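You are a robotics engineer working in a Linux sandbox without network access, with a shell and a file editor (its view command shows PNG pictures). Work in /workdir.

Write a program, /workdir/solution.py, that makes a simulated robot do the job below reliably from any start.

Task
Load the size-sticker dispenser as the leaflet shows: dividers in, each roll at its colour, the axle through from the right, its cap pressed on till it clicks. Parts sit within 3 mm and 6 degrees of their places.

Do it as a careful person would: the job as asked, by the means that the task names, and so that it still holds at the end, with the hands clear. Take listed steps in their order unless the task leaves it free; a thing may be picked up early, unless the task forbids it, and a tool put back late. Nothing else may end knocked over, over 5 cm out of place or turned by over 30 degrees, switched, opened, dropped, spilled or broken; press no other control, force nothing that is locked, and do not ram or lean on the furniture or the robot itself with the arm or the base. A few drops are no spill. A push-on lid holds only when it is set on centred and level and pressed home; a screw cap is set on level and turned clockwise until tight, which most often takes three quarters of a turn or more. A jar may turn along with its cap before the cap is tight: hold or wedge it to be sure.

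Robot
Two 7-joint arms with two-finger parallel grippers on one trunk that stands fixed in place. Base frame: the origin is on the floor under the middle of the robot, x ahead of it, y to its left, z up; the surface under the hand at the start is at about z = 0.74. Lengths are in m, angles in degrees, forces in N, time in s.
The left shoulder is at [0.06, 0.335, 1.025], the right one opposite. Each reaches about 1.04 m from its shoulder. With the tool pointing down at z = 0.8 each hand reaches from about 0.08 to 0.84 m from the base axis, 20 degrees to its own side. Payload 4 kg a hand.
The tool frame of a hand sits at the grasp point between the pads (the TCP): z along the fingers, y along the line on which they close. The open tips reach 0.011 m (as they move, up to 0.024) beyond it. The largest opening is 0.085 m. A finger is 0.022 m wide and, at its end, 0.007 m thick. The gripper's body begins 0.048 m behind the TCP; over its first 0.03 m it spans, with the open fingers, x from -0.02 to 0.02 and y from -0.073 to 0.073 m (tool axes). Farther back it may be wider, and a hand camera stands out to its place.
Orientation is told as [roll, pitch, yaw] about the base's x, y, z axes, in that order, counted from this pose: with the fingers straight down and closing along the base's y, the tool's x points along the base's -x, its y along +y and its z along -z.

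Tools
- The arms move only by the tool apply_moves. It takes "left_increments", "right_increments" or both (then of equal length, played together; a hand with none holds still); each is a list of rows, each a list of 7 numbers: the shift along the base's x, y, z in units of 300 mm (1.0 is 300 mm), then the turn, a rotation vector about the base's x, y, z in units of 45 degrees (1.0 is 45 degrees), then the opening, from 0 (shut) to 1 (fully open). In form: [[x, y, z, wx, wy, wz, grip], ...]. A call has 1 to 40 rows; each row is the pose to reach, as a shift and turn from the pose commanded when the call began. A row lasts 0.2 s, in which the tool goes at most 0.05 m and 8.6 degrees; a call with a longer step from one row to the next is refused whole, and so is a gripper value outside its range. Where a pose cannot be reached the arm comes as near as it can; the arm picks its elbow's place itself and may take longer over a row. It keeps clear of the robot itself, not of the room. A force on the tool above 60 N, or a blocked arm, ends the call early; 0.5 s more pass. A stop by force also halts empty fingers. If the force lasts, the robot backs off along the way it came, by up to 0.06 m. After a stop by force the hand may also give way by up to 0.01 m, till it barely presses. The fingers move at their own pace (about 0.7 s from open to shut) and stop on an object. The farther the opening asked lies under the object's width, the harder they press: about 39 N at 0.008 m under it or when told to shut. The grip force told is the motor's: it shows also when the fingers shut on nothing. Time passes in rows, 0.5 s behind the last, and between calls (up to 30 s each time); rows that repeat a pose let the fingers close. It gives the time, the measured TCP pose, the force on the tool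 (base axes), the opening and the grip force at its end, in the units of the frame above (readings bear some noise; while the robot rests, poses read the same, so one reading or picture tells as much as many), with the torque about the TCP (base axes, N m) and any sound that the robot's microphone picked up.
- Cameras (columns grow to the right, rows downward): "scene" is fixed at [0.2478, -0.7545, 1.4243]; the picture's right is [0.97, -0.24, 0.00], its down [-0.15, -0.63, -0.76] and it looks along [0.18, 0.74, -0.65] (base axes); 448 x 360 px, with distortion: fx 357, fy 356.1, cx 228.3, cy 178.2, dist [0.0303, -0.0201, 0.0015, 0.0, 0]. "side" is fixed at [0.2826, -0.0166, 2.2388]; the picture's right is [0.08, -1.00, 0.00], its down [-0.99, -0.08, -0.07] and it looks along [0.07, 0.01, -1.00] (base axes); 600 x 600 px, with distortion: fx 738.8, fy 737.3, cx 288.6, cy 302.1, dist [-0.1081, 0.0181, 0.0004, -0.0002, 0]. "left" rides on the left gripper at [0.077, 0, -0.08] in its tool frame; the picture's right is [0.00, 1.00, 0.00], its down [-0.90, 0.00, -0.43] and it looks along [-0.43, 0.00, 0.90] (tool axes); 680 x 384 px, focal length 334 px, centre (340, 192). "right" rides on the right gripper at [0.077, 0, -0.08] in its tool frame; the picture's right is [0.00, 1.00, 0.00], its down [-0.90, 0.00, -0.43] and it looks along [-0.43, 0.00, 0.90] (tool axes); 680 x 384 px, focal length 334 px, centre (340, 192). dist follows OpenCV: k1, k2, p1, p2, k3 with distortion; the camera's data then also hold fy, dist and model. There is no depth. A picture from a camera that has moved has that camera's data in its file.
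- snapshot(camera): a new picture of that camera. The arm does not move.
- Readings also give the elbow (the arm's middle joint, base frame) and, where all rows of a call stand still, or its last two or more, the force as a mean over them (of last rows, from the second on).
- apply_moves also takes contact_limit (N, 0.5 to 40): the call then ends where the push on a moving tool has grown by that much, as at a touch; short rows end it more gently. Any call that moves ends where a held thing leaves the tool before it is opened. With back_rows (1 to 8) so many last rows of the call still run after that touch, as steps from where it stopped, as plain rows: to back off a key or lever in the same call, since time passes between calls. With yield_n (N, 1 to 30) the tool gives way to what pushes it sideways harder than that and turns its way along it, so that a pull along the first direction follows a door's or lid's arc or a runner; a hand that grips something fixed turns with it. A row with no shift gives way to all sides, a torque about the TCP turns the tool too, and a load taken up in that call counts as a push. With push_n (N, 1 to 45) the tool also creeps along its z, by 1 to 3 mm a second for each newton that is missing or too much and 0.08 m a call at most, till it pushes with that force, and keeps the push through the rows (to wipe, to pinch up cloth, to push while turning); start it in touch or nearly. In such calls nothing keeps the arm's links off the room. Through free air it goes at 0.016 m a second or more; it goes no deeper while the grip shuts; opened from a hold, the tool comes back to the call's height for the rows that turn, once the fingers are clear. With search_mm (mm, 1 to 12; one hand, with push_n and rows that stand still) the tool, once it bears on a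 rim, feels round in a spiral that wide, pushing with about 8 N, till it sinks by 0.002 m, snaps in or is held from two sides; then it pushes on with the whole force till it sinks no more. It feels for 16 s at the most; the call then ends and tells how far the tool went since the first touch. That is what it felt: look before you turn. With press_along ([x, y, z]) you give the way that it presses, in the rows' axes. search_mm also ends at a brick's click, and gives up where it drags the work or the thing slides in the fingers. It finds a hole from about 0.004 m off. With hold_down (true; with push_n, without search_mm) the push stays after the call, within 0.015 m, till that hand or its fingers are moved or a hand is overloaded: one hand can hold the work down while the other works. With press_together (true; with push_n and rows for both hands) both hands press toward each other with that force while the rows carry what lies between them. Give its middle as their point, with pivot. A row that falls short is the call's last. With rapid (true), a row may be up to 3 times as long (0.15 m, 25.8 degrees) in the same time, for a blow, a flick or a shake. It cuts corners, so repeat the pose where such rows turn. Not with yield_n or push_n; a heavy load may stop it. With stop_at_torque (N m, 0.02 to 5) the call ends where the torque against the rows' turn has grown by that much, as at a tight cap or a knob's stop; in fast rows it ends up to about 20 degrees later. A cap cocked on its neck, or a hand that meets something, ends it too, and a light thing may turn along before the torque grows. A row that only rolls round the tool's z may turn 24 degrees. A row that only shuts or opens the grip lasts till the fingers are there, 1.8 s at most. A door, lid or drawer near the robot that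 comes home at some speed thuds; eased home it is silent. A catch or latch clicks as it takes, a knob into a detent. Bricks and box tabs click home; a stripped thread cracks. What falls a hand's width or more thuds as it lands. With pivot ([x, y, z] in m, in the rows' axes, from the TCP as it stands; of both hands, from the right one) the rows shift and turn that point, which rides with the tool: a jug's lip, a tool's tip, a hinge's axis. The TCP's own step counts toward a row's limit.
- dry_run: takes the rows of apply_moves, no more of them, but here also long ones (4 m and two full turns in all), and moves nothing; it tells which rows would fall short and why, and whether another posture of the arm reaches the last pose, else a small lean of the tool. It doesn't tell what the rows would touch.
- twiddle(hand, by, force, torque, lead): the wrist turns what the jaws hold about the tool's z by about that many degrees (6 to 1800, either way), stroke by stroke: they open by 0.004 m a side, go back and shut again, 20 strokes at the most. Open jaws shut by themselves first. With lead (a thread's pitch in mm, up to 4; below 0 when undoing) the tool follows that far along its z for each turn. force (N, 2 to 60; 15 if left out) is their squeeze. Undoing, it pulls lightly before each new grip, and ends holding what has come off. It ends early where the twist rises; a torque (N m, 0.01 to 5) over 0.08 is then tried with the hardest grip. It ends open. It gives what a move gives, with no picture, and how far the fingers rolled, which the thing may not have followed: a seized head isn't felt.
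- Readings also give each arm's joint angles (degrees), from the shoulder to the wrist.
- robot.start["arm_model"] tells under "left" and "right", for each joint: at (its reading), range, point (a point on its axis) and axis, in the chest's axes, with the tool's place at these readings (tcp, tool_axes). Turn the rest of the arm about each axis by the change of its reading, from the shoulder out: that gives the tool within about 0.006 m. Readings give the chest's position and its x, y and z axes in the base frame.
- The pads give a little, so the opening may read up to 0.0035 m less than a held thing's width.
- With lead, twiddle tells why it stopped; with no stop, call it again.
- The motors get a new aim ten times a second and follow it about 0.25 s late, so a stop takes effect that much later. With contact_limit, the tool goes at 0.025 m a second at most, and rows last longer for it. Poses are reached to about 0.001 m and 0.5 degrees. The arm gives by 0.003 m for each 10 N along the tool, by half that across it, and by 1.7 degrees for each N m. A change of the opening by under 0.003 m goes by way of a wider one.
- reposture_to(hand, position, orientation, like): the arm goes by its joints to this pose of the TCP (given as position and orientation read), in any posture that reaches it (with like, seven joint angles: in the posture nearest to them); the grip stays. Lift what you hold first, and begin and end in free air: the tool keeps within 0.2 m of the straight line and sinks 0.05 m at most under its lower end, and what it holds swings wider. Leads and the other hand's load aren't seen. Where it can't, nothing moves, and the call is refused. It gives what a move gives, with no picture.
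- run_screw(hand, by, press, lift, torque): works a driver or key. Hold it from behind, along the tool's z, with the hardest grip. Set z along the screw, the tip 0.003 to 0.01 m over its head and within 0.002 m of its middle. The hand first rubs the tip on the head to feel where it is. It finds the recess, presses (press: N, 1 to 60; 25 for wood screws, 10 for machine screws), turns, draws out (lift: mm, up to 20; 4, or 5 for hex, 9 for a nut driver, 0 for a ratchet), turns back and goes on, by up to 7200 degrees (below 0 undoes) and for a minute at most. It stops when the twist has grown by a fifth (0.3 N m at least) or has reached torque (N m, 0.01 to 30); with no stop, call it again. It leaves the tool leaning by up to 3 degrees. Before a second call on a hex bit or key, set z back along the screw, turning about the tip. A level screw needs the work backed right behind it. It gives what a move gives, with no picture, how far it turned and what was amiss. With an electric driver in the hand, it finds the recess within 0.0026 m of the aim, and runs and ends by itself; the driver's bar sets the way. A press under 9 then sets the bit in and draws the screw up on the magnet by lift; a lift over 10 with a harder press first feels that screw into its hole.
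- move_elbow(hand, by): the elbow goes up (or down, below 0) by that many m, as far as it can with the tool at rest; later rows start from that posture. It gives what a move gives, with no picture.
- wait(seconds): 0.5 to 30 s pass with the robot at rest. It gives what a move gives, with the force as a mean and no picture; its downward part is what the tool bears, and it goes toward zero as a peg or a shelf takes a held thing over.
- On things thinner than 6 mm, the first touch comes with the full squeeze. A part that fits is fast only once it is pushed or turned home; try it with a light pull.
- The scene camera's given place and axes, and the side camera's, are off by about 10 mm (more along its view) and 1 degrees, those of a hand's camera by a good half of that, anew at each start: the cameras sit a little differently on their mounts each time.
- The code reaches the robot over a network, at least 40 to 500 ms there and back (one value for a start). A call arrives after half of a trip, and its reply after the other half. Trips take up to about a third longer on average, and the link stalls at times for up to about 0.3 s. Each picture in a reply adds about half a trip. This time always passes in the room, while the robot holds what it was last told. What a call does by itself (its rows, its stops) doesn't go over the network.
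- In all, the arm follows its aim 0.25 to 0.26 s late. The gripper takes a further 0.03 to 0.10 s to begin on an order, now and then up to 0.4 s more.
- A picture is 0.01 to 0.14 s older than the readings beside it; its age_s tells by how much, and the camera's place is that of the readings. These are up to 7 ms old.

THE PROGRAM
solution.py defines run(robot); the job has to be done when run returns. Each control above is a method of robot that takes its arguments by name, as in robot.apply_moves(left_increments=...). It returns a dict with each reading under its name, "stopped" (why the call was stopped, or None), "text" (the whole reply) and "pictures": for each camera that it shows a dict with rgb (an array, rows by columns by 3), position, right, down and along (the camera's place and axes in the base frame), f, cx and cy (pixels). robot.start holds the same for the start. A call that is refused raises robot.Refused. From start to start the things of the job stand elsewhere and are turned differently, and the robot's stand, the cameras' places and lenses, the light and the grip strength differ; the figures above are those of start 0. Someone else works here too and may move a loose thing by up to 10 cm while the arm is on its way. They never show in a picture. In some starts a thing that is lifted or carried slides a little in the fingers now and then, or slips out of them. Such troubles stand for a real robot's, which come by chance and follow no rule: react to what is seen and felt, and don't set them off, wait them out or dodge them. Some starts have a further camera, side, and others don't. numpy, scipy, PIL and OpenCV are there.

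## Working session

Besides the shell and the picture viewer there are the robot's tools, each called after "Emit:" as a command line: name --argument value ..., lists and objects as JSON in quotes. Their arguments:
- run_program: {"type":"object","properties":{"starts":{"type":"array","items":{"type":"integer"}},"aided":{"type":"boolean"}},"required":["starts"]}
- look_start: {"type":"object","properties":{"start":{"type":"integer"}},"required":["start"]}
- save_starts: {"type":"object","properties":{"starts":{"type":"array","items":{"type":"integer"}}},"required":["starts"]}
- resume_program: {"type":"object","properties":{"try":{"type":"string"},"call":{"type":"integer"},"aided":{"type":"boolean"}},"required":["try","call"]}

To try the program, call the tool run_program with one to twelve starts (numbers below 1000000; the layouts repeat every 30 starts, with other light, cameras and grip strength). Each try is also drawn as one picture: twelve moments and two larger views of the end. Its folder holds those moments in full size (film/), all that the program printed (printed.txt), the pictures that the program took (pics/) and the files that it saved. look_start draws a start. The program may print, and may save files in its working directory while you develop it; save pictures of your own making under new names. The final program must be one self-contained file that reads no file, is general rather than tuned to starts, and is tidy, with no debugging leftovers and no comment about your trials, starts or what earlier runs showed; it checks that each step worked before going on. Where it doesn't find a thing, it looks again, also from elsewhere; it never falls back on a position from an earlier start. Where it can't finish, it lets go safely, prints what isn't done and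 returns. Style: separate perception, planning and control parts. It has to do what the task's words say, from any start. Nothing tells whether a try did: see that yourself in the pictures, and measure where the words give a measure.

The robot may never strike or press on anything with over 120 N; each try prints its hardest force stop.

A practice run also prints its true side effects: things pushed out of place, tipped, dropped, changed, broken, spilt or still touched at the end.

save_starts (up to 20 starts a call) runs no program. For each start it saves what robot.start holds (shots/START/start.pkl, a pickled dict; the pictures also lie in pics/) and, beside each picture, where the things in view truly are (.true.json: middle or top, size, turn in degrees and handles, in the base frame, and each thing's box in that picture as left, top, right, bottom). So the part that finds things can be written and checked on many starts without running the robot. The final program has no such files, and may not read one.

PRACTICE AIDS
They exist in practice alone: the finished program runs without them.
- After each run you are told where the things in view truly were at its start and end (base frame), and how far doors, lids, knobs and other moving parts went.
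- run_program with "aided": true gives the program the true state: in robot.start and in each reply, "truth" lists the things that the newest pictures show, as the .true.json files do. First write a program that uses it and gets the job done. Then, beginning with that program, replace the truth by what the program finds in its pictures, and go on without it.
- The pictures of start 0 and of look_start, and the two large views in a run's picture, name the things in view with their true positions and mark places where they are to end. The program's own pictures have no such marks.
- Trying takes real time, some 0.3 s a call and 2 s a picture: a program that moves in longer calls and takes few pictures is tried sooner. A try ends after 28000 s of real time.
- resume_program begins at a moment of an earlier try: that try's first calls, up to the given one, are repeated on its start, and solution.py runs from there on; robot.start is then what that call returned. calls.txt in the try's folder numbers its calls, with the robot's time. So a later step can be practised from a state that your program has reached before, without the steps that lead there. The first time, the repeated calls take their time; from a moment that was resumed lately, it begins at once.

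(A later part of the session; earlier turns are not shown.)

```bash
cd /workdir; python3 -c "
import pickle,json,glob
for s in range(30):
    d=pickle.load(open(f'shots/{s}/start.pkl','rb'))
    T={}
    for f in glob.glob(f'shots/{s}/pics/*.true.json'):
        for t in json.load(open(f))['things']:
            T[(t['name'],tuple(t['centre']))]=t
    print('==',s,list(d['pictures']), 'L',d['left_position'],d['left_orientation'],'R',d['right_position'],d['right_orientation'], d['chest position'])
    for k,t in sorted(T.items()):
        if 'lead' in t['name'] or 'plug' in t['name']: continue
        print('   ',t['name'][:7],t['centre'],t.get('yaw'),t.get('tilt'), t.get('size') if s==0 else '',end=';')
    print()
"
```

```text
== 0 ['scene', 'right', 'left', 'side'] L [0.5088, 0.5546, 1.0188] [0.1, 0.0, 0.1] R [0.3758, 0.0194, 1.0774] [0.0, 0.0, 0.0] [0.0001, 0.0, 1.0249]
    axle [0.329, -0.315, 0.767] -180.0 90 [0.022, 0.022, 0.23];    blue st [0.49, 0.28, 0.777] 0.0 90 [0.056, 0.056, 0.025];    divider [0.33, 0.14, 0.788] -90.0 0 [0.004, 0.076, 0.078];    divider [0.33, 0.18, 0.788] -90.0 0 [0.004, 0.076, 0.078];    divider [0.33, 0.22, 0.788] -90.0 0 [0.004, 0.076, 0.078];    divider [0.33, 0.26, 0.788] -90.0 0 [0.004, 0.076, 0.078];    divider [0.33, 0.3, 0.788] -90.0 0 [0.004, 0.076, 0.078];    end cap [0.291, 0.0, 0.76] 0.0 90 [0.022, 0.022, 0.02];    green s [0.49, -0.26, 0.777] 0.0 90 [0.056, 0.056, 0.025];    orange  [0.49, 0.14, 0.777] 0.0 90 [0.056, 0.056, 0.025];    purple  [0.49, -0.33, 0.777] 0.0 90 [0.056, 0.056, 0.025];    red sti [0.49, 0.21, 0.777] 0.0 90 [0.056, 0.056, 0.025];    yellow  [0.49, -0.4, 0.777] 0.0 90 [0.056, 0.056, 0.025];
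== 1 ['scene', 'right', 'left', 'side'] L [0.5255, 0.1382, 1.0153] [0.0, 0.0, 0.0] R [0.4207, -0.1857, 1.0874] [0.1, -0.1, 0.0] [0.0002, -0.0001, 1.0248]
    axle [0.429, -0.515, 0.767] 180.0 90 ;    blue st [0.59, 0.08, 0.777] 0.0 90 ;    divider [0.43, -0.06, 0.788] -90.0 0 ;    divider [0.43, -0.02, 0.788] -90.0 0 ;    divider [0.43, 0.02, 0.788] -90.0 0 ;    divider [0.43, 0.06, 0.788] -90.0 0 ;    divider [0.43, 0.1, 0.788] -90.0 0 ;    end cap [0.391, -0.2, 0.76] 0.0 90 ;    green s [0.59, -0.46, 0.777] 0.0 90 ;    orange  [0.59, -0.06, 0.777] 0.0 90 ;    purple  [0.59, -0.53, 0.777] 0.0 90 ;    red sti [0.59, 0.01, 0.777] 0.0 90 ;    sticker [0.531, -0.26, 0.779] -90.0 0 ;    sticker [0.49, -0.26, 0.755] -90.0 0 ;    yellow  [0.59, -0.6, 0.777] 0.0 90 ;
== 2 ['scene', 'right', 'left', 'side'] L [0.4189, 0.1894, 1.0797] [0.0, 0.0, 0.0] R [0.5128, -0.1797, 1.0068] [0.0, 0.0, 0.0] [0.0001, 0.0, 1.0249]
    axle [0.429, -0.415, 0.767] 180.0 90 ;    blue st [0.59, 0.18, 0.777] 0.0 90 ;    dispens [0.774, -0.16, 0.873] -90.0 0 ;    divider [0.43, 0.04, 0.788] -90.0 0 ;    divider [0.43, 0.08, 0.788] -90.0 0 ;    divider [0.43, 0.12, 0.788] -90.0 0 ;    divider [0.43, 0.16, 0.788] -90.0 0 ;    divider [0.43, 0.2, 0.788] -90.0 0 ;    end cap [0.391, -0.1, 0.76] 0.0 90 ;    green s [0.59, -0.36, 0.777] 0.0 90 ;    orange  [0.59, 0.04, 0.777] 0.0 90 ;    purple  [0.59, -0.43, 0.777] 0.0 90 ;    red sti [0.59, 0.11, 0.777] 0.0 90 ;    sticker [0.531, -0.16, 0.779] -90.0 0 ;    sticker [0.49, -0.16, 0.755] -90.0 0 ;    yellow  [0.59, -0.5, 0.777] 0.0 90 ;
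== 3 ['scene', 'right', 'left', 'side'] L [0.4807, 0.2536, 1.0087] [0.0, 0.0, 0.0] R [0.521, -0.1549, 1.0209] [0.2, 0.0, 0.1] [0.0001, 0.0001, 1.0248]
    axle [0.429, -0.415, 0.767] -180.0 90 ;    blue st [0.59, 0.18, 0.777] 0.0 90 ;    dispens [0.8, -0.083, 0.873] -86.0 0 ;    divider [0.43, 0.04, 0.788] -90.0 0 ;    divider [0.43, 0.08, 0.788] -90.0 0 ;    divider [0.43, 0.12, 0.788] -90.0 0 ;    divider [0.43, 0.16, 0.788] -90.0 0 ;    divider [0.43, 0.2, 0.788] -90.0 0 ;    end cap [0.391, -0.1, 0.76] 0.0 90 ;    green s [0.59, -0.36, 0.777] 0.0 90 ;    orange  [0.59, 0.04, 0.777] 0.0 90 ;    purple  [0.59, -0.43, 0.777] 0.0 90 ;    red sti [0.59, 0.11, 0.777] 0.0 90 ;    sticker [0.531, -0.16, 0.779] -90.0 0 ;    sticker [0.49, -0.16, 0.755] -90.0 0 ;    yellow  [0.59, -0.5, 0.777] 0.0 90 ;
== 4 ['scene', 'right', 'left', 'side'] L [0.4255, 0.1747, 1.0735] [0.0, 0.0, 0.0] R [0.5149, -0.3579, 1.0224] [0.0, -0.1, 0.0] [0.0, 0.0, 1.0248]
    axle [0.379, -0.515, 0.767] 180.0 90 ;    blue st [0.54, 0.08, 0.777] 0.0 90 ;    dispens [0.749, -0.279, 0.873] -85.0 0 ;    divider [0.38, -0.06, 0.788] -90.0 0 ;    divider [0.38, -0.02, 0.788] -90.0 0 ;    divider [0.38, 0.02, 0.788] -90.0 0 ;    divider [0.38, 0.06, 0.788] -90.0 0 ;    divider [0.38, 0.1, 0.788] -90.0 0 ;    end cap [0.341, -0.2, 0.76] 0.0 90 ;    green s [0.54, -0.46, 0.777] 0.0 90 ;    orange  [0.54, -0.06, 0.777] 0.0 90 ;    purple  [0.54, -0.53, 0.777] 0.0 90 ;    red sti [0.54, 0.01, 0.777] 0.0 90 ;    sticker [0.481, -0.26, 0.779] -90.0 0 ;    sticker [0.44, -0.26, 0.755] -90.0 0 ;    yellow  [0.54, -0.6, 0.777] 0.0 90 ;
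== 5 ['scene', 'right', 'left', 'side'] L [0.4191, 0.1891, 1.0999] [0.0, 0.0, 0.0] R [0.45, -0.0939, 1.0529] [0.1, -0.1, 0.1] [0.0001, -0.0, 1.0248]
    axle [0.379, -0.415, 0.767] -180.0 90 ;    blue st [0.54, 0.18, 0.777] 0.0 90 ;    dispens [0.76, -0.086, 0.873] -86.0 0 ;    divider [0.38, 0.04, 0.788] -90.0 0 ;    divider [0.38, 0.08, 0.788] -90.0 0 ;    divider [0.38, 0.12, 0.788] -90.0 0 ;    divider [0.38, 0.16, 0.788] -90.0 0 ;    divider [0.38, 0.2, 0.788] -90.0 0 ;    end cap [0.341, -0.1, 0.76] 0.0 90 ;    green s [0.54, -0.36, 0.777] 0.0 90 ;    orange  [0.54, 0.04, 0.777] 0.0 90 ;    purple  [0.54, -0.43, 0.777] 0.0 90 ;    red sti [0.54, 0.11, 0.777] 0.0 90 ;    sticker [0.481, -0.16, 0.779] -90.0 0 ;    sticker [0.44, -0.16, 0.755] -90.0 0 ;    yellow  [0.54, -0.5, 0.777] 0.0 90 ;
== 6 ['scene', 'right', 'left', 'side'] L [0.4836, 0.3968, 1.0789] [0.0, 0.0, 0.0] R [0.5267, -0.133, 1.004] [0.1, 0.0, 0.1] [0.0001, 0.0001, 1.0247]
    axle [0.429, -0.365, 0.767] -180.0 90 ;    blue st [0.59, 0.23, 0.777] 0.0 90 ;    dispens [0.809, -0.064, 0.873] -80.0 0 ;    divider [0.43, 0.09, 0.788] -90.0 0 ;    divider [0.43, 0.13, 0.788] -90.0 0 ;    divider [0.43, 0.17, 0.788] -90.0 0 ;    divider [0.43, 0.21, 0.788] -90.0 0 ;    divider [0.43, 0.25, 0.788] -90.0 0 ;    end cap [0.391, -0.05, 0.76] 0.0 90 ;    green s [0.59, -0.31, 0.777] 0.0 90 ;    orange  [0.59, 0.09, 0.777] 0.0 90 ;    purple  [0.59, -0.38, 0.777] 0.0 90 ;    red sti [0.59, 0.16, 0.777] 0.0 90 ;    sticker [0.531, -0.11, 0.779] -90.0 0 ;    sticker [0.49, -0.11, 0.755] -90.0 0 ;    yellow  [0.59, -0.45, 0.777] 0.0 90 ;
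== 7 ['scene', 'right', 'left', 'side'] L [0.499, 0.2147, 1.0321] [0.0, 0.0, 0.0] R [0.5201, -0.1562, 1.0026] [0.2, 0.0, 0.1] [0.0001, 0.0001, 1.0249]
    axle [0.429, -0.415, 0.767] -180.0 90 ;    blue st [0.59, 0.18, 0.777] 0.0 90 ;    dispens [0.783, -0.261, 0.873] -92.0 0 ;    divider [0.43, 0.04, 0.788] -90.0 0 ;    divider [0.43, 0.08, 0.788] -90.0 0 ;    divider [0.43, 0.12, 0.788] -90.0 0 ;    divider [0.43, 0.16, 0.788] -90.0 0 ;    divider [0.43, 0.2, 0.788] -90.0 0 ;    end cap [0.391, -0.1, 0.76] 0.0 90 ;    green s [0.59, -0.36, 0.777] 0.0 90 ;    orange  [0.59, 0.04, 0.777] 0.0 90 ;    purple  [0.59, -0.43, 0.777] 0.0 90 ;    red sti [0.59, 0.11, 0.777] 0.0 90 ;    sticker [0.531, -0.16, 0.779] -90.0 0 ;    sticker [0.49, -0.16, 0.755] -90.0 0 ;    yellow  [0.59, -0.5, 0.777] 0.0 90 ;
== 8 ['scene', 'right', 'left', 'side'] L [0.478, 0.2583, 1.0665] [0.0, 0.0, 0.0] R [0.4436, -0.121, 1.059] [0.0, 0.0, 0.0] [0.0, -0.0001, 1.0248]
    axle [0.379, -0.415, 0.767] 180.0 90 ;    blue st [0.54, 0.18, 0.777] 0.0 90 ;    divider [0.38, 0.04, 0.788] -90.0 0 ;    divider [0.38, 0.08, 0.788] -90.0 0 ;    divider [0.38, 0.12, 0.788] -90.0 0 ;    divider [0.38, 0.16, 0.788] -90.0 0 ;    divider [0.38, 0.2, 0.788] -90.0 0 ;    end cap [0.341, -0.1, 0.76] 0.0 90 ;    green s [0.54, -0.36, 0.777] 0.0 90 ;    orange  [0.54, 0.04, 0.777] 0.0 90 ;    purple  [0.54, -0.43, 0.777] 0.0 90 ;    red sti [0.54, 0.11, 0.777] 0.0 90 ;    sticker [0.481, -0.16, 0.779] -90.0 0 ;    sticker [0.44, -0.16, 0.755] -90.0 0 ;    yellow  [0.54, -0.5, 0.777] 0.0 90 ;
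== 9 ['scene', 'right', 'left', 'side'] L [0.5458, 0.3846, 0.9946] [0.0, 0.0, 0.0] R [0.533, -0.1061, 1.0167] [0.0, 0.0, 0.0] [-0.0001, -0.0002, 1.0247]
    axle [0.329, -0.415, 0.767] 180.0 90 ;    blue st [0.49, 0.18, 0.777] 0.0 90 ;    dispens [0.696, -0.169, 0.873] -86.0 0 ;    divider [0.33, 0.04, 0.788] -90.0 0 ;    divider [0.33, 0.08, 0.788] -90.0 0 ;    divider [0.33, 0.12, 0.788] -90.0 0 ;    divider [0.33, 0.16, 0.788] -90.0 0 ;    divider [0.33, 0.2, 0.788] -90.0 0 ;    end cap [0.291, -0.1, 0.76] 0.0 90 ;    green s [0.49, -0.36, 0.777] 0.0 90 ;    orange  [0.49, 0.04, 0.777] 0.0 90 ;    purple  [0.49, -0.43, 0.777] 0.0 90 ;    red sti [0.49, 0.11, 0.777] 0.0 90 ;    yellow  [0.49, -0.5, 0.777] 0.0 90 ;
== 10 ['scene', 'right', 'left', 'side'] L [0.4037, 0.22, 1.0902] [0.0, 0.0, 0.0] R [0.4137, -0.2011, 1.0867] [0.1, -0.1, 0.0] [-0.0, 0.0, 1.0247]
    axle [0.329, -0.465, 0.767] 180.0 90 ;    blue st [0.49, 0.13, 0.777] 0.0 90 ;    dispens [0.716, -0.202, 0.873] -90.0 0 ;    divider [0.33, -0.01, 0.788] -90.0 0 ;    divider [0.33, 0.03, 0.788] -90.0 0 ;    divider [0.33, 0.07, 0.788] -90.0 0 ;    divider [0.33, 0.11, 0.788] -90.0 0 ;    divider [0.33, 0.15, 0.788] -90.0 0 ;    end cap [0.291, -0.15, 0.76] 0.0 90 ;    green s [0.49, -0.41, 0.777] 0.0 90 ;    orange  [0.49, -0.01, 0.777] 0.0 90 ;    purple  [0.49, -0.48, 0.777] 0.0 90 ;    red sti [0.49, 0.06, 0.777] 0.0 90 ;    sticker [0.431, -0.21, 0.779] -90.0 0 ;    sticker [0.39, -0.21, 0.755] -90.0 0 ;    yellow  [0.49, -0.55, 0.777] 0.0 90 ;
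== 11 ['scene', 'right', 'left', 'side'] L [0.535, 0.4165, 1.0547] [0.0, 0.0, 0.0] R [0.453, -0.0783, 1.0465] [0.0, 0.0, 0.0] [-0.0001, -0.0, 1.0248]
    axle [0.379, -0.365, 0.767] 180.0 90 ;    blue st [0.54, 0.23, 0.777] 0.0 90 ;    divider [0.38, 0.09, 0.788] -90.0 0 ;    divider [0.38, 0.13, 0.788] -90.0 0 ;    divider [0.38, 0.17, 0.788] -90.0 0 ;    divider [0.38, 0.21, 0.788] -90.0 0 ;    divider [0.38, 0.25, 0.788] -90.0 0 ;    end cap [0.341, -0.05, 0.76] 0.0 90 ;    green s [0.54, -0.31, 0.777] 0.0 90 ;    orange  [0.54, 0.09, 0.777] 0.0 90 ;    purple  [0.54, -0.38, 0.777] 0.0 90 ;    red sti [0.54, 0.16, 0.777] 0.0 90 ;    sticker [0.481, -0.11, 0.779] -90.0 0 ;    sticker [0.44, -0.11, 0.755] -90.0 0 ;    yellow  [0.54, -0.45, 0.777] 0.0 90 ;
== 12 ['scene', 'right', 'left', 'side'] L [0.4331, 0.1545, 1.091] [0.0, 0.0, 0.0] R [0.4935, -0.2281, 0.993] [0.0, -0.1, 0.0] [-0.0001, -0.0, 1.0247]
    axle [0.329, -0.515, 0.767] -180.0 90 ;    blue st [0.49, 0.08, 0.777] 0.0 90 ;    dispens [0.702, -0.324, 0.873] -85.0 0 ;    divider [0.33, -0.06, 0.788] -90.0 0 ;    divider [0.33, -0.02, 0.788] -90.0 0 ;    divider [0.33, 0.02, 0.788] -90.0 0 ;    divider [0.33, 0.06, 0.788] -90.0 0 ;    divider [0.33, 0.1, 0.788] -90.0 0 ;    end cap [0.291, -0.2, 0.76] 0.0 90 ;    green s [0.49, -0.46, 0.777] 0.0 90 ;    orange  [0.49, -0.06, 0.777] 0.0 90 ;    purple  [0.49, -0.53, 0.777] 0.0 90 ;    red sti [0.49, 0.01, 0.777] 0.0 90 ;    sticker [0.431, -0.26, 0.779] -90.0 0 ;    sticker [0.39, -0.26, 0.755] -90.0 0 ;    yellow  [0.49, -0.6, 0.777] 0.0 90 ;
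== 13 ['scene', 'right', 'left', 'side'] L [0.4175, 0.1926, 1.0842] [0.0, 0.0, 0.0] R [0.4524, -0.0826, 1.0883] [0.0, 0.0, 0.0] [0.0001, 0.0, 1.0248]
    axle [0.329, -0.415, 0.767] -180.0 90 ;    blue st [0.49, 0.18, 0.777] 0.0 90 ;    dispens [0.695, -0.264, 0.873] -87.0 0 ;    divider [0.33, 0.04, 0.788] -90.0 0 ;    divider [0.33, 0.08, 0.788] -90.0 0 ;    divider [0.33, 0.12, 0.788] -90.0 0 ;    divider [0.33, 0.16, 0.788] -90.0 0 ;    divider [0.33, 0.2, 0.788] -90.0 0 ;    end cap [0.291, -0.1, 0.76] 0.0 90 ;    green s [0.49, -0.36, 0.777] 0.0 90 ;    orange  [0.49, 0.04, 0.777] 0.0 90 ;    purple  [0.49, -0.43, 0.777] 0.0 90 ;    red sti [0.49, 0.11, 0.777] 0.0 90 ;    sticker [0.431, -0.16, 0.779] -90.0 0 ;    sticker [0.39, -0.16, 0.755] -90.0 0 ;    yellow  [0.49, -0.5, 0.777] 0.0 90 ;
== 14 ['scene', 'right', 'left', 'side'] L [0.515, 0.4718, 1.0533] [0.0, 0.0, 0.0] R [0.3762, 0.0098, 1.0244] [0.0, 0.0, 0.1] [-0.0001, 0.0, 1.0247]
    axle [0.379, -0.315, 0.767] -180.0 90 ;    blue st [0.54, 0.28, 0.777] 0.0 90 ;    divider [0.38, 0.14, 0.788] -90.0 0 ;    divider [0.38, 0.18, 0.788] -90.0 0 ;    divider [0.38, 0.22, 0.788] -90.0 0 ;    divider [0.38, 0.26, 0.788] -90.0 0 ;    divider [0.38, 0.3, 0.788] -90.0 0 ;    end cap [0.341, 0.0, 0.76] 0.0 90 ;    green s [0.54, -0.26, 0.777] 0.0 90 ;    orange  [0.54, 0.14, 0.777] 0.0 90 ;    purple  [0.54, -0.33, 0.777] 0.0 90 ;    red sti [0.54, 0.21, 0.777] 0.0 90 ;    sticker [0.481, -0.06, 0.779] -90.0 0 ;    sticker [0.44, -0.06, 0.755] -90.0 0 ;    yellow  [0.54, -0.4, 0.777] 0.0 90 ;
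== 15 ['scene', 'right', 'left', 'side'] L [0.5021, 0.3757, 1.0329] [0.0, 0.0, 0.0] R [0.3734, -0.0448, 1.0336] [0.0, 0.0, 0.0] [0.0002, -0.0001, 1.0249]
    axle [0.379, -0.365, 0.767] 180.0 90 ;    blue st [0.54, 0.23, 0.777] 0.0 90 ;    divider [0.38, 0.09, 0.788] -90.0 0 ;    divider [0.38, 0.13, 0.788] -90.0 0 ;    divider [0.38, 0.17, 0.788] -90.0 0 ;    divider [0.38, 0.21, 0.788] -90.0 0 ;    divider [0.38, 0.25, 0.788] -90.0 0 ;    end cap [0.341, -0.05, 0.76] 0.0 90 ;    green s [0.54, -0.31, 0.777] 0.0 90 ;    orange  [0.54, 0.09, 0.777] 0.0 90 ;    purple  [0.54, -0.38, 0.777] 0.0 90 ;    red sti [0.54, 0.16, 0.777] 0.0 90 ;    sticker [0.481, -0.11, 0.779] -90.0 0 ;    sticker [0.44, -0.11, 0.755] -90.0 0 ;    yellow  [0.54, -0.45, 0.777] 0.0 90 ;
== 16 ['scene', 'right', 'left', 'side'] L [0.4608, 0.2878, 1.1003] [0.0, 0.0, 0.0] R [0.4395, -0.1357, 1.0578] [0.1, -0.1, 0.0] [-0.0002, -0.0001, 1.0249]
    axle [0.429, -0.415, 0.767] -180.0 90 ;    blue st [0.59, 0.18, 0.777] 0.0 90 ;    divider [0.43, 0.04, 0.788] -90.0 0 ;    divider [0.43, 0.08, 0.788] -90.0 0 ;    divider [0.43, 0.12, 0.788] -90.0 0 ;    divider [0.43, 0.16, 0.788] -90.0 0 ;    divider [0.43, 0.2, 0.788] -90.0 0 ;    end cap [0.391, -0.1, 0.76] 0.0 90 ;    green s [0.59, -0.36, 0.777] 0.0 90 ;    orange  [0.59, 0.04, 0.777] 0.0 90 ;    purple  [0.59, -0.43, 0.777] 0.0 90 ;    red sti [0.59, 0.11, 0.777] 0.0 90 ;    sticker [0.531, -0.16, 0.779] -90.0 0 ;    sticker [0.49, -0.16, 0.755] -90.0 0 ;    yellow  [0.59, -0.5, 0.777] 0.0 90 ;
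== 17 ['scene', 'right', 'left', 'side'] L [0.4704, 0.4147, 1.0701] [0.0, -0.1, 0.0] R [0.3738, -0.0405, 1.0273] [0.0, 0.0, 0.0] [0.0002, 0.0001, 1.0248]
    axle [0.329, -0.365, 0.767] 180.0 90 ;    blue st [0.49, 0.23, 0.777] 0.0 90 ;    divider [0.33, 0.09, 0.788] -90.0 0 ;    divider [0.33, 0.13, 0.788] -90.0 0 ;    divider [0.33, 0.17, 0.788] -90.0 0 ;    divider [0.33, 0.21, 0.788] -90.0 0 ;    divider [0.33, 0.25, 0.788] -90.0 0 ;    end cap [0.291, -0.05, 0.76] 0.0 90 ;    green s [0.49, -0.31, 0.777] 0.0 90 ;    orange  [0.49, 0.09, 0.777] 0.0 90 ;    purple  [0.49, -0.38, 0.777] 0.0 90 ;    red sti [0.49, 0.16, 0.777] 0.0 90 ;    sticker [0.431, -0.11, 0.779] -90.0 0 ;    sticker [0.39, -0.11, 0.755] -90.0 0 ;    yellow  [0.49, -0.45, 0.777] 0.0 90 ;
== 18 ['scene', 'right', 'left', 'side'] L [0.4591, 0.2909, 1.0271] [0.0, 0.0, 0.1] R [0.4419, -0.1269, 1.0707] [0.0, 0.0, 0.0] [0.0, -0.0, 1.0248]
    axle [0.429, -0.415, 0.767] -180.0 90 ;    blue st [0.59, 0.18, 0.777] 0.0 90 ;    divider [0.43, 0.04, 0.788] -90.0 0 ;    divider [0.43, 0.08, 0.788] -90.0 0 ;    divider [0.43, 0.12, 0.788] -90.0 0 ;    divider [0.43, 0.16, 0.788] -90.0 0 ;    divider [0.43, 0.2, 0.788] -90.0 0 ;    end cap [0.391, -0.1, 0.76] 0.0 90 ;    green s [0.59, -0.36, 0.777] 0.0 90 ;    orange  [0.59, 0.04, 0.777] 0.0 90 ;    purple  [0.59, -0.43, 0.777] 0.0 90 ;    red sti [0.59, 0.11, 0.777] 0.0 90 ;    sticker [0.531, -0.16, 0.779] -90.0 0 ;    sticker [0.49, -0.16, 0.755] -90.0 0 ;    yellow  [0.59, -0.5, 0.777] 0.0 90 ;
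== 19 ['scene', 'right', 'left', 'side'] L [0.467, 0.2777, 1.0175] [0.0, 0.0, 0.0] R [0.4355, -0.1477, 1.0939] [0.0, 0.0, 0.0] [-0.0001, -0.0001, 1.0248]
    axle [0.429, -0.415, 0.767] 180.0 90 ;    blue st [0.59, 0.18, 0.777] 0.0 90 ;    divider [0.43, 0.04, 0.788] -90.0 0 ;    divider [0.43, 0.08, 0.788] -90.0 0 ;    divider [0.43, 0.12, 0.788] -90.0 0 ;    divider [0.43, 0.16, 0.788] -90.0 0 ;    divider [0.43, 0.2, 0.788] -90.0 0 ;    end cap [0.391, -0.1, 0.76] 0.0 90 ;    green s [0.59, -0.36, 0.777] 0.0 90 ;    orange  [0.59, 0.04, 0.777] 0.0 90 ;    purple  [0.59, -0.43, 0.777] 0.0 90 ;    red sti [0.59, 0.11, 0.777] 0.0 90 ;    sticker [0.531, -0.16, 0.779] -90.0 0 ;    sticker [0.49, -0.16, 0.755] -90.0 0 ;    yellow  [0.59, -0.5, 0.777] 0.0 90 ;
== 20 ['scene', 'right', 'left', 'side'] L [0.51, 0.3648, 1.0604] [0.0, 0.0, 0.0] R [0.3754, -0.0273, 1.0318] [0.0, 0.0, 0.0] [0.0, 0.0001, 1.0248]
    axle [0.329, -0.365, 0.767] -180.0 90 ;    blue st [0.49, 0.23, 0.777] 0.0 90 ;    divider [0.33, 0.09, 0.788] -90.0 0 ;    divider [0.33, 0.13, 0.788] -90.0 0 ;    divider [0.33, 0.17, 0.788] -90.0 0 ;    divider [0.33, 0.21, 0.788] -90.0 0 ;    divider [0.33, 0.25, 0.788] -90.0 0 ;    end cap [0.291, -0.05, 0.76] 0.0 90 ;    green s [0.49, -0.31, 0.777] 0.0 90 ;    orange  [0.49, 0.09, 0.777] 0.0 90 ;    purple  [0.49, -0.38, 0.777] 0.0 90 ;    red sti [0.49, 0.16, 0.777] 0.0 90 ;    sticker [0.431, -0.11, 0.779] -90.0 0 ;    sticker [0.39, -0.11, 0.755] -90.0 0 ;    yellow  [0.49, -0.45, 0.777] 0.0 90 ;
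== 21 ['scene', 'right', 'left', 'side'] L [0.4649, 0.2819, 1.0306] [0.0, -0.1, 0.0] R [0.5141, -0.1757, 1.0466] [0.0, 0.0, 0.0] [0.0001, 0.0, 1.0249]
    axle [0.429, -0.415, 0.767] 180.0 90 ;    blue st [0.59, 0.18, 0.777] 0.0 90 ;    dispens [0.806, -0.173, 0.873] -91.0 0 ;    divider [0.43, 0.04, 0.788] -90.0 0 ;    divider [0.43, 0.08, 0.788] -90.0 0 ;    divider [0.43, 0.12, 0.788] -90.0 0 ;    divider [0.43, 0.16, 0.788] -90.0 0 ;    divider [0.43, 0.2, 0.788] -90.0 0 ;    end cap [0.391, -0.1, 0.76] 0.0 90 ;    green s [0.59, -0.36, 0.777] 0.0 90 ;    orange  [0.59, 0.04, 0.777] 0.0 90 ;    purple  [0.59, -0.43, 0.777] 0.0 90 ;    red sti [0.59, 0.11, 0.777] 0.0 90 ;    sticker [0.531, -0.16, 0.779] -90.0 0 ;    sticker [0.49, -0.16, 0.755] -90.0 0 ;    yellow  [0.59, -0.5, 0.777] 0.0 90 ;
== 22 ['scene', 'right', 'left', 'side'] L [0.4576, 0.2934, 1.0801] [0.0, -0.1, 0.1] R [0.5027, -0.2063, 1.0192] [0.0, 0.0, 0.0] [0.0001, -0.0001, 1.0246]
    axle [0.429, -0.415, 0.767] -180.0 90 ;    blue st [0.59, 0.18, 0.777] 0.0 90 ;    dispens [0.811, -0.123, 0.873] -83.0 0 ;    divider [0.43, 0.04, 0.788] -90.0 0 ;    divider [0.43, 0.08, 0.788] -90.0 0 ;    divider [0.43, 0.12, 0.788] -90.0 0 ;    divider [0.43, 0.16, 0.788] -90.0 0 ;    divider [0.43, 0.2, 0.788] -90.0 0 ;    end cap [0.391, -0.1, 0.76] 0.0 90 ;    green s [0.59, -0.36, 0.777] 0.0 90 ;    orange  [0.59, 0.04, 0.777] 0.0 90 ;    purple  [0.59, -0.43, 0.777] 0.0 90 ;    red sti [0.59, 0.11, 0.777] 0.0 90 ;    sticker [0.531, -0.16, 0.779] -90.0 0 ;    sticker [0.49, -0.16, 0.755] -90.0 0 ;    yellow  [0.59, -0.5, 0.777] 0.0 90 ;
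== 23 ['scene', 'right', 'left', 'side'] L [0.4476, 0.3828, 1.0558] [0.0, -0.1, 0.1] R [0.3728, -0.0506, 1.0528] [0.0, 0.0, 0.0] [-0.0, 0.0001, 1.0249]
    axle [0.379, -0.365, 0.767] 180.0 90 ;    blue st [0.54, 0.23, 0.777] 0.0 90 ;    divider [0.38, 0.09, 0.788] -90.0 0 ;    divider [0.38, 0.13, 0.788] -90.0 0 ;    divider [0.38, 0.17, 0.788] -90.0 0 ;    divider [0.38, 0.21, 0.788] -90.0 0 ;    divider [0.38, 0.25, 0.788] -90.0 0 ;    end cap [0.341, -0.05, 0.76] 0.0 90 ;    green s [0.54, -0.31, 0.777] 0.0 90 ;    orange  [0.54, 0.09, 0.777] 0.0 90 ;    purple  [0.54, -0.38, 0.777] 0.0 90 ;    red sti [0.54, 0.16, 0.777] 0.0 90 ;    sticker [0.481, -0.11, 0.779] -90.0 0 ;    sticker [0.44, -0.11, 0.755] -90.0 0 ;    yellow  [0.54, -0.45, 0.777] 0.0 90 ;
== 24 ['scene', 'right', 'left', 'side'] L [0.5316, 0.3331, 0.9982] [0.0, -0.1, 0.0] R [0.4414, -0.1291, 1.0546] [0.0, 0.0, 0.0] [-0.0001, -0.0002, 1.025]
    axle [0.429, -0.415, 0.767] -180.0 90 ;    blue st [0.59, 0.18, 0.777] 0.0 90 ;    divider [0.43, 0.04, 0.788] -90.0 0 ;    divider [0.43, 0.08, 0.788] -90.0 0 ;    divider [0.43, 0.12, 0.788] -90.0 0 ;    divider [0.43, 0.16, 0.788] -90.0 0 ;    divider [0.43, 0.2, 0.788] -90.0 0 ;    end cap [0.391, -0.1, 0.76] 0.0 90 ;    green s [0.59, -0.36, 0.777] 0.0 90 ;    orange  [0.59, 0.04, 0.777] 0.0 90 ;    purple  [0.59, -0.43, 0.777] 0.0 90 ;    red sti [0.59, 0.11, 0.777] 0.0 90 ;    sticker [0.531, -0.16, 0.779] -90.0 0 ;    sticker [0.49, -0.16, 0.755] -90.0 0 ;    yellow  [0.59, -0.5, 0.777] 0.0 90 ;
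== 25 ['scene', 'right', 'left', 'side'] L [0.4604, 0.2877, 1.0997] [0.1, 0.0, 0.0] R [0.4404, -0.1322, 1.0946] [0.0, 0.0, 0.0] [-0.0, 0.0001, 1.0249]
    axle [0.379, -0.415, 0.767] -180.0 90 ;    blue st [0.54, 0.18, 0.777] 0.0 90 ;    divider [0.38, 0.04, 0.788] -90.0 0 ;    divider [0.38, 0.08, 0.788] -90.0 0 ;    divider [0.38, 0.12, 0.788] -90.0 0 ;    divider [0.38, 0.16, 0.788] -90.0 0 ;    divider [0.38, 0.2, 0.788] -90.0 0 ;    end cap [0.341, -0.1, 0.76] 0.0 90 ;    green s [0.54, -0.36, 0.777] 0.0 90 ;    orange  [0.54, 0.04, 0.777] 0.0 90 ;    purple  [0.54, -0.43, 0.777] 0.0 90 ;    red sti [0.54, 0.11, 0.777] 0.0 90 ;    sticker [0.481, -0.16, 0.779] -90.0 0 ;    sticker [0.44, -0.16, 0.755] -90.0 0 ;    yellow  [0.54, -0.5, 0.777] 0.0 90 ;
== 26 ['scene', 'right', 'left', 'side'] L [0.4469, 0.31, 1.0535] [0.0, -0.1, 0.1] R [0.451, -0.0897, 1.0504] [0.0, 0.0, 0.0] [0.0001, -0.0, 1.0249]
    axle [0.329, -0.415, 0.767] 180.0 90 ;    blue st [0.49, 0.18, 0.777] 0.0 90 ;    dispens [0.703, -0.103, 0.873] -98.0 0 ;    divider [0.33, 0.04, 0.788] -90.0 0 ;    divider [0.33, 0.08, 0.788] -90.0 0 ;    divider [0.33, 0.12, 0.788] -90.0 0 ;    divider [0.33, 0.16, 0.788] -90.0 0 ;    divider [0.33, 0.2, 0.788] -90.0 0 ;    end cap [0.291, -0.1, 0.76] 0.0 90 ;    green s [0.49, -0.36, 0.777] 0.0 90 ;    orange  [0.49, 0.04, 0.777] 0.0 90 ;    purple  [0.49, -0.43, 0.777] 0.0 90 ;    red sti [0.49, 0.11, 0.777] 0.0 90 ;    sticker [0.431, -0.16, 0.779] -90.0 0 ;    sticker [0.39, -0.16, 0.755] -90.0 0 ;    yellow  [0.49, -0.5, 0.777] 0.0 90 ;
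== 27 ['scene', 'right', 'left', 'side'] L [0.47, 0.2726, 1.0241] [0.0, 0.0, 0.1] R [0.4508, -0.09, 1.0459] [0.1, -0.1, 0.1] [-0.0, 0.0, 1.0248]
    axle [0.329, -0.415, 0.767] -180.0 90 ;    blue st [0.49, 0.18, 0.777] 0.0 90 ;    dispens [0.687, -0.124, 0.873] -86.0 0 ;    divider [0.33, 0.04, 0.788] -90.0 0 ;    divider [0.33, 0.08, 0.788] -90.0 0 ;    divider [0.33, 0.12, 0.788] -90.0 0 ;    divider [0.33, 0.16, 0.788] -90.0 0 ;    divider [0.33, 0.2, 0.788] -90.0 0 ;    end cap [0.291, -0.1, 0.76] 0.0 90 ;    green s [0.49, -0.36, 0.777] 0.0 90 ;    orange  [0.49, 0.04, 0.777] 0.0 90 ;    purple  [0.49, -0.43, 0.777] 0.0 90 ;    red sti [0.49, 0.11, 0.777] 0.0 90 ;    sticker [0.431, -0.16, 0.779] -90.0 0 ;    sticker [0.39, -0.16, 0.755] -90.0 0 ;    yellow  [0.49, -0.5, 0.777] 0.0 90 ;
== 28 ['scene', 'right', 'left', 'side'] L [0.5011, 0.3768, 1.0429] [0.0, 0.0, 0.0] R [0.5219, -0.1519, 1.0099] [0.0, 0.0, 0.0] [-0.0, -0.0002, 1.0248]
    axle [0.429, -0.365, 0.767] 180.0 90 ;    blue st [0.59, 0.23, 0.777] 0.0 90 ;    dispens [0.81, -0.156, 0.873] -83.0 0 ;    divider [0.43, 0.09, 0.788] -90.0 0 ;    divider [0.43, 0.13, 0.788] -90.0 0 ;    divider [0.43, 0.17, 0.788] -90.0 0 ;    divider [0.43, 0.21, 0.788] -90.0 0 ;    divider [0.43, 0.25, 0.788] -90.0 0 ;    end cap [0.391, -0.05, 0.76] 0.0 90 ;    green s [0.59, -0.31, 0.777] 0.0 90 ;    orange  [0.59, 0.09, 0.777] 0.0 90 ;    purple  [0.59, -0.38, 0.777] 0.0 90 ;    red sti [0.59, 0.16, 0.777] 0.0 90 ;    sticker [0.531, -0.11, 0.779] -90.0 0 ;    sticker [0.49, -0.11, 0.755] -90.0 0 ;    yellow  [0.59, -0.45, 0.777] 0.0 90 ;
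== 29 ['scene', 'right', 'left', 'side'] L [0.4276, 0.1688, 1.0935] [0.0, 0.0, 0.0] R [0.5053, -0.2004, 0.9946] [0.0, 0.0, 0.0] [0.0, 0.0001, 1.0247]
    axle [0.329, -0.465, 0.767] 180.0 90 ;    blue st [0.49, 0.13, 0.777] 0.0 90 ;    dispens [0.699, -0.231, 0.873] -96.0 0 ;    divider [0.33, -0.01, 0.788] -90.0 0 ;    divider [0.33, 0.03, 0.788] -90.0 0 ;    divider [0.33, 0.07, 0.788] -90.0 0 ;    divider [0.33, 0.11, 0.788] -90.0 0 ;    divider [0.33, 0.15, 0.788] -90.0 0 ;    end cap [0.291, -0.15, 0.76] 0.0 90 ;    green s [0.49, -0.41, 0.777] 0.0 90 ;    orange  [0.49, -0.01, 0.777] 0.0 90 ;    purple  [0.49, -0.48, 0.777] 0.0 90 ;    red sti [0.49, 0.06, 0.777] 0.0 90 ;    sticker [0.431, -0.21, 0.779] -90.0 0 ;    sticker [0.39, -0.21, 0.755] -90.0 0 ;    yellow  [0.49, -0.55, 0.777] 0.0 90 ;
```

```bash
cd /workdir; mkdir -p tmp; python3 -c "
import pickle,cv2,numpy as np
for g in range(3):
    ims=[]
    for s in range(g*10,g*10+10):
        d=pickle.load(open(f'shots/{s}/start.pkl','rb'))
        im=d['pictures']['right']['rgb'].copy()
        cv2.putText(im,str(s),(10,30),0,1,(255,255,0),2)
        ims.append(im)
    cv2.imwrite(f'tmp/m{g}.png',np.vstack([np.hstack(ims[i:i+2]) for i in range(0,10,2)])[...,::-1])
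d=pickle.load(open(f'shots/0/start.pkl','rb'))
cv2.imwrite('tmp/a.png',cv2.resize(d['pictures']['right']['rgb'][...,::-1],None,fx=2.5,fy=2.5,interpolation=cv2.INTER_CUBIC))
"
```

```text
(no output)
```

View /workdir/tmp/m0.png

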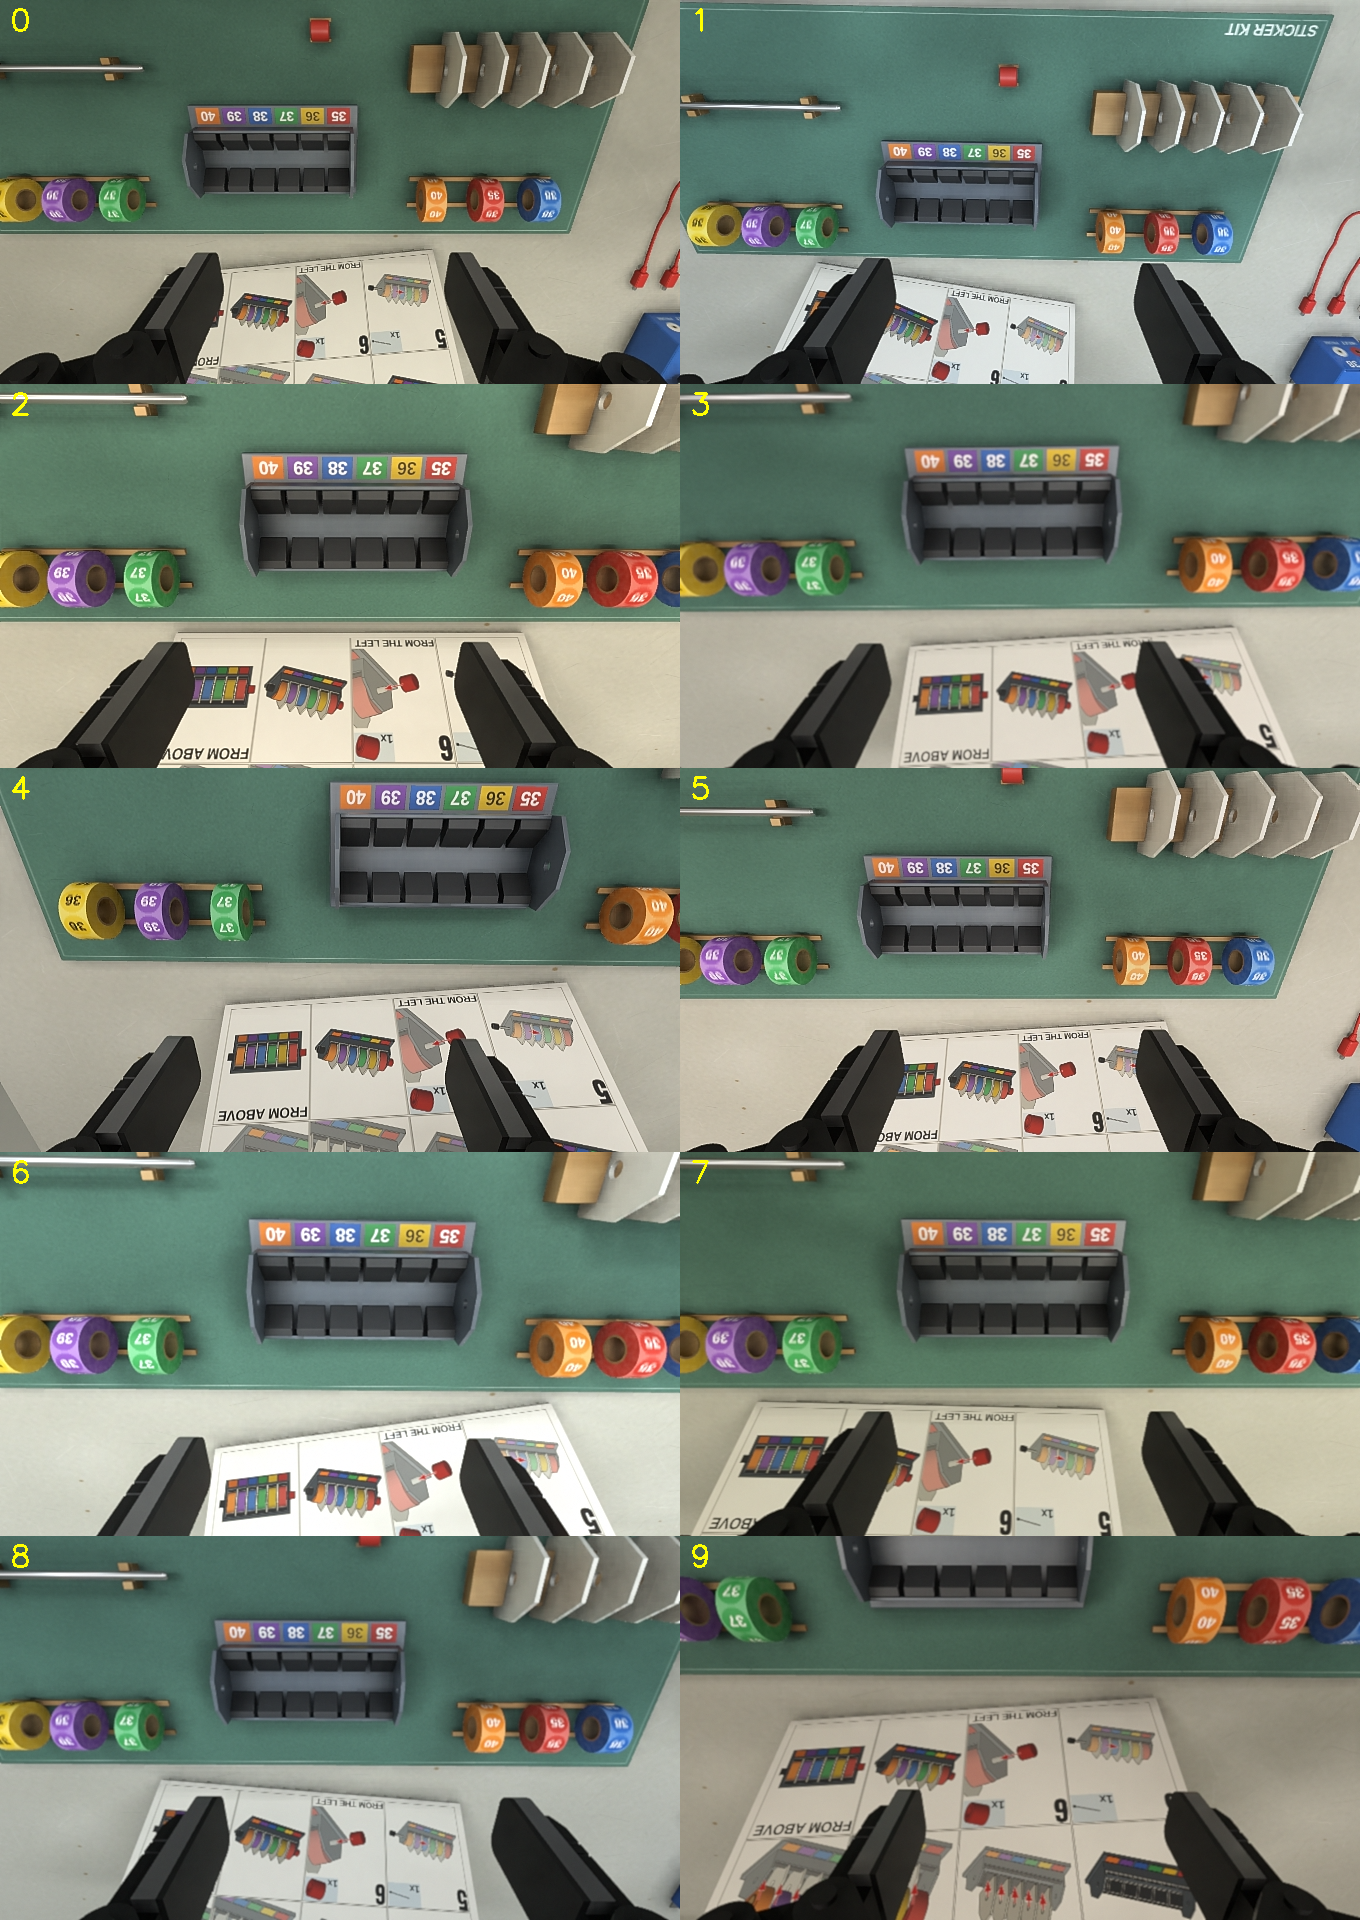

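View /workdir/tmp/a.png

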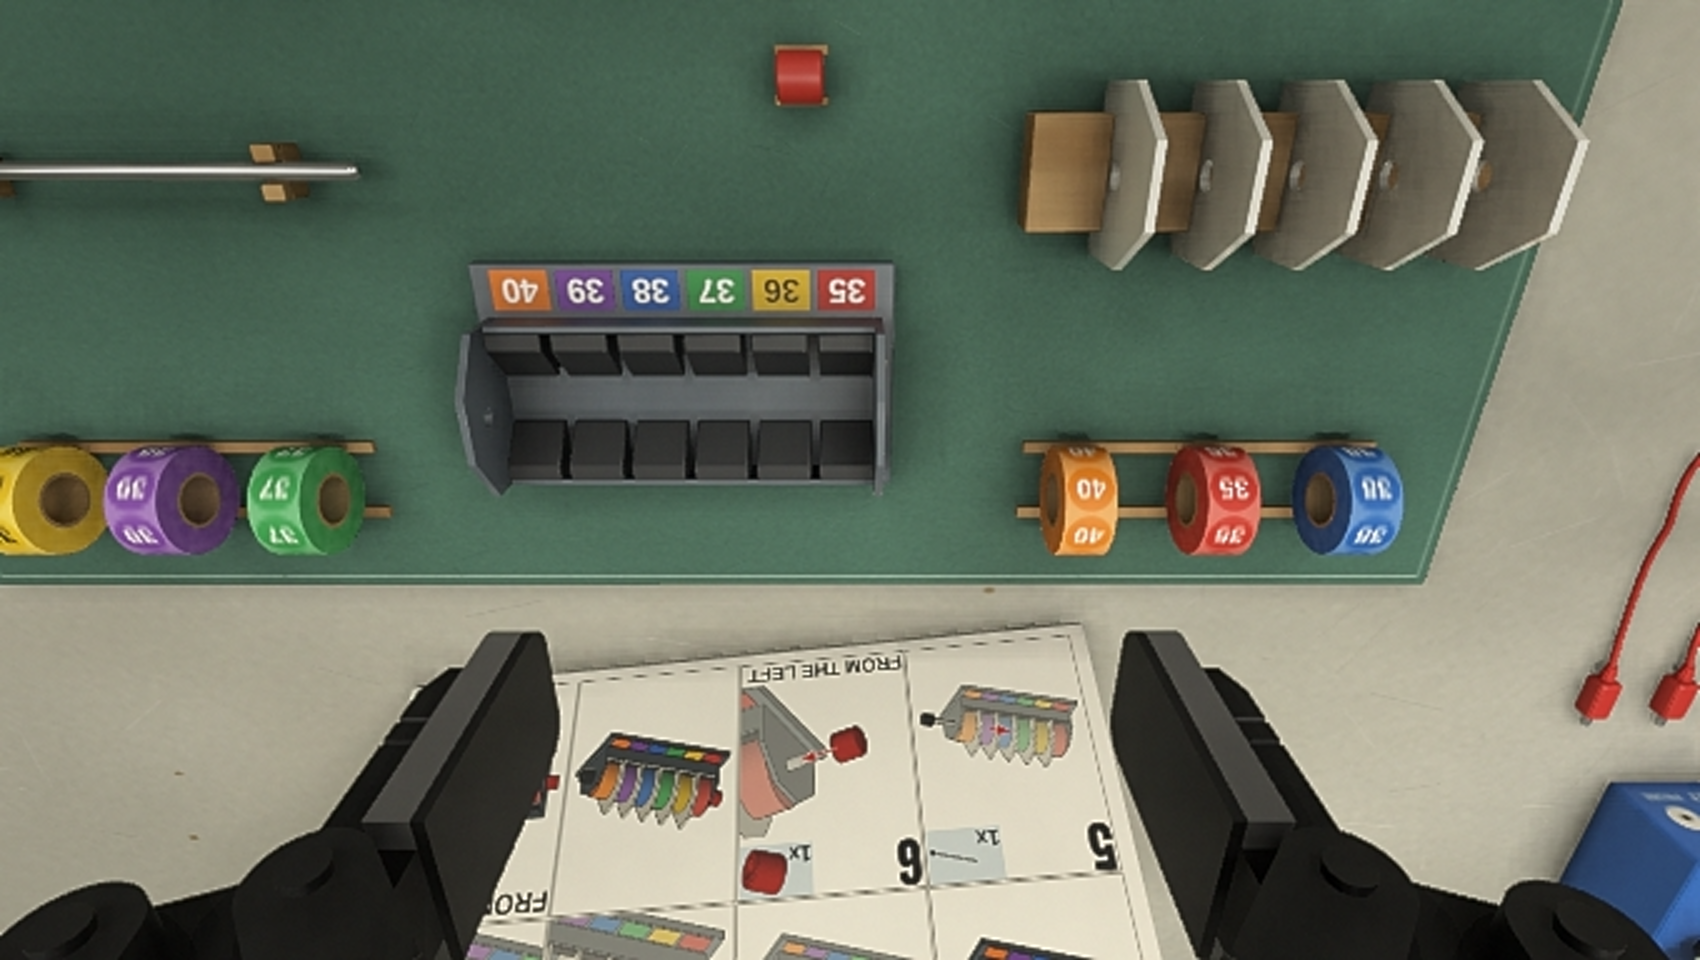

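```bash
cd /workdir; python3 -c "
import json
for t in json.load(open('shots/2/pics/000_right.true.json'))['things']:
    if 'roll' not in t['name'] and t['name']!='divider': print(t)
"
```

```text
{'name': 'axle', 'centre': [0.429, -0.415, 0.767], 'size': [0.022, 0.022, 0.23], 'yaw': 180.0, 'tilt': 90, 'foot_top_z': [0.753, 0.78], 'box': [0, 8, 189, 20]}
{'name': 'end cap', 'centre': [0.391, -0.1, 0.76], 'size': [0.022, 0.022, 0.02], 'yaw': 0.0, 'tilt': 90, 'foot_top_z': [0.748, 0.772]}
{'name': 'sticker dispenser', 'centre': [0.531, -0.16, 0.779], 'size': [0.208, 0.118, 0.06], 'yaw': -90.0, 'tilt': 0, 'foot_top_z': [0.749, 0.809], 'box': [239, 68, 473, 193]}
{'name': 'sticker kit board', 'centre': [0.49, -0.16, 0.755], 'size': [0.84, 0.34, 0.031], 'yaw': -90.0, 'tilt': 0, 'foot_top_z': [0.74, 0.771], 'box': [0, 0, 680, 238]}
{'name': 'dispenser leaflet', 'centre': [0.774, -0.16, 0.873], 'size': [0.42, 0.193, 0.265], 'yaw': -90.0, 'tilt': 0, 'foot_top_z': [0.74, 1.005], 'box': [157, 248, 549, 384]}
```

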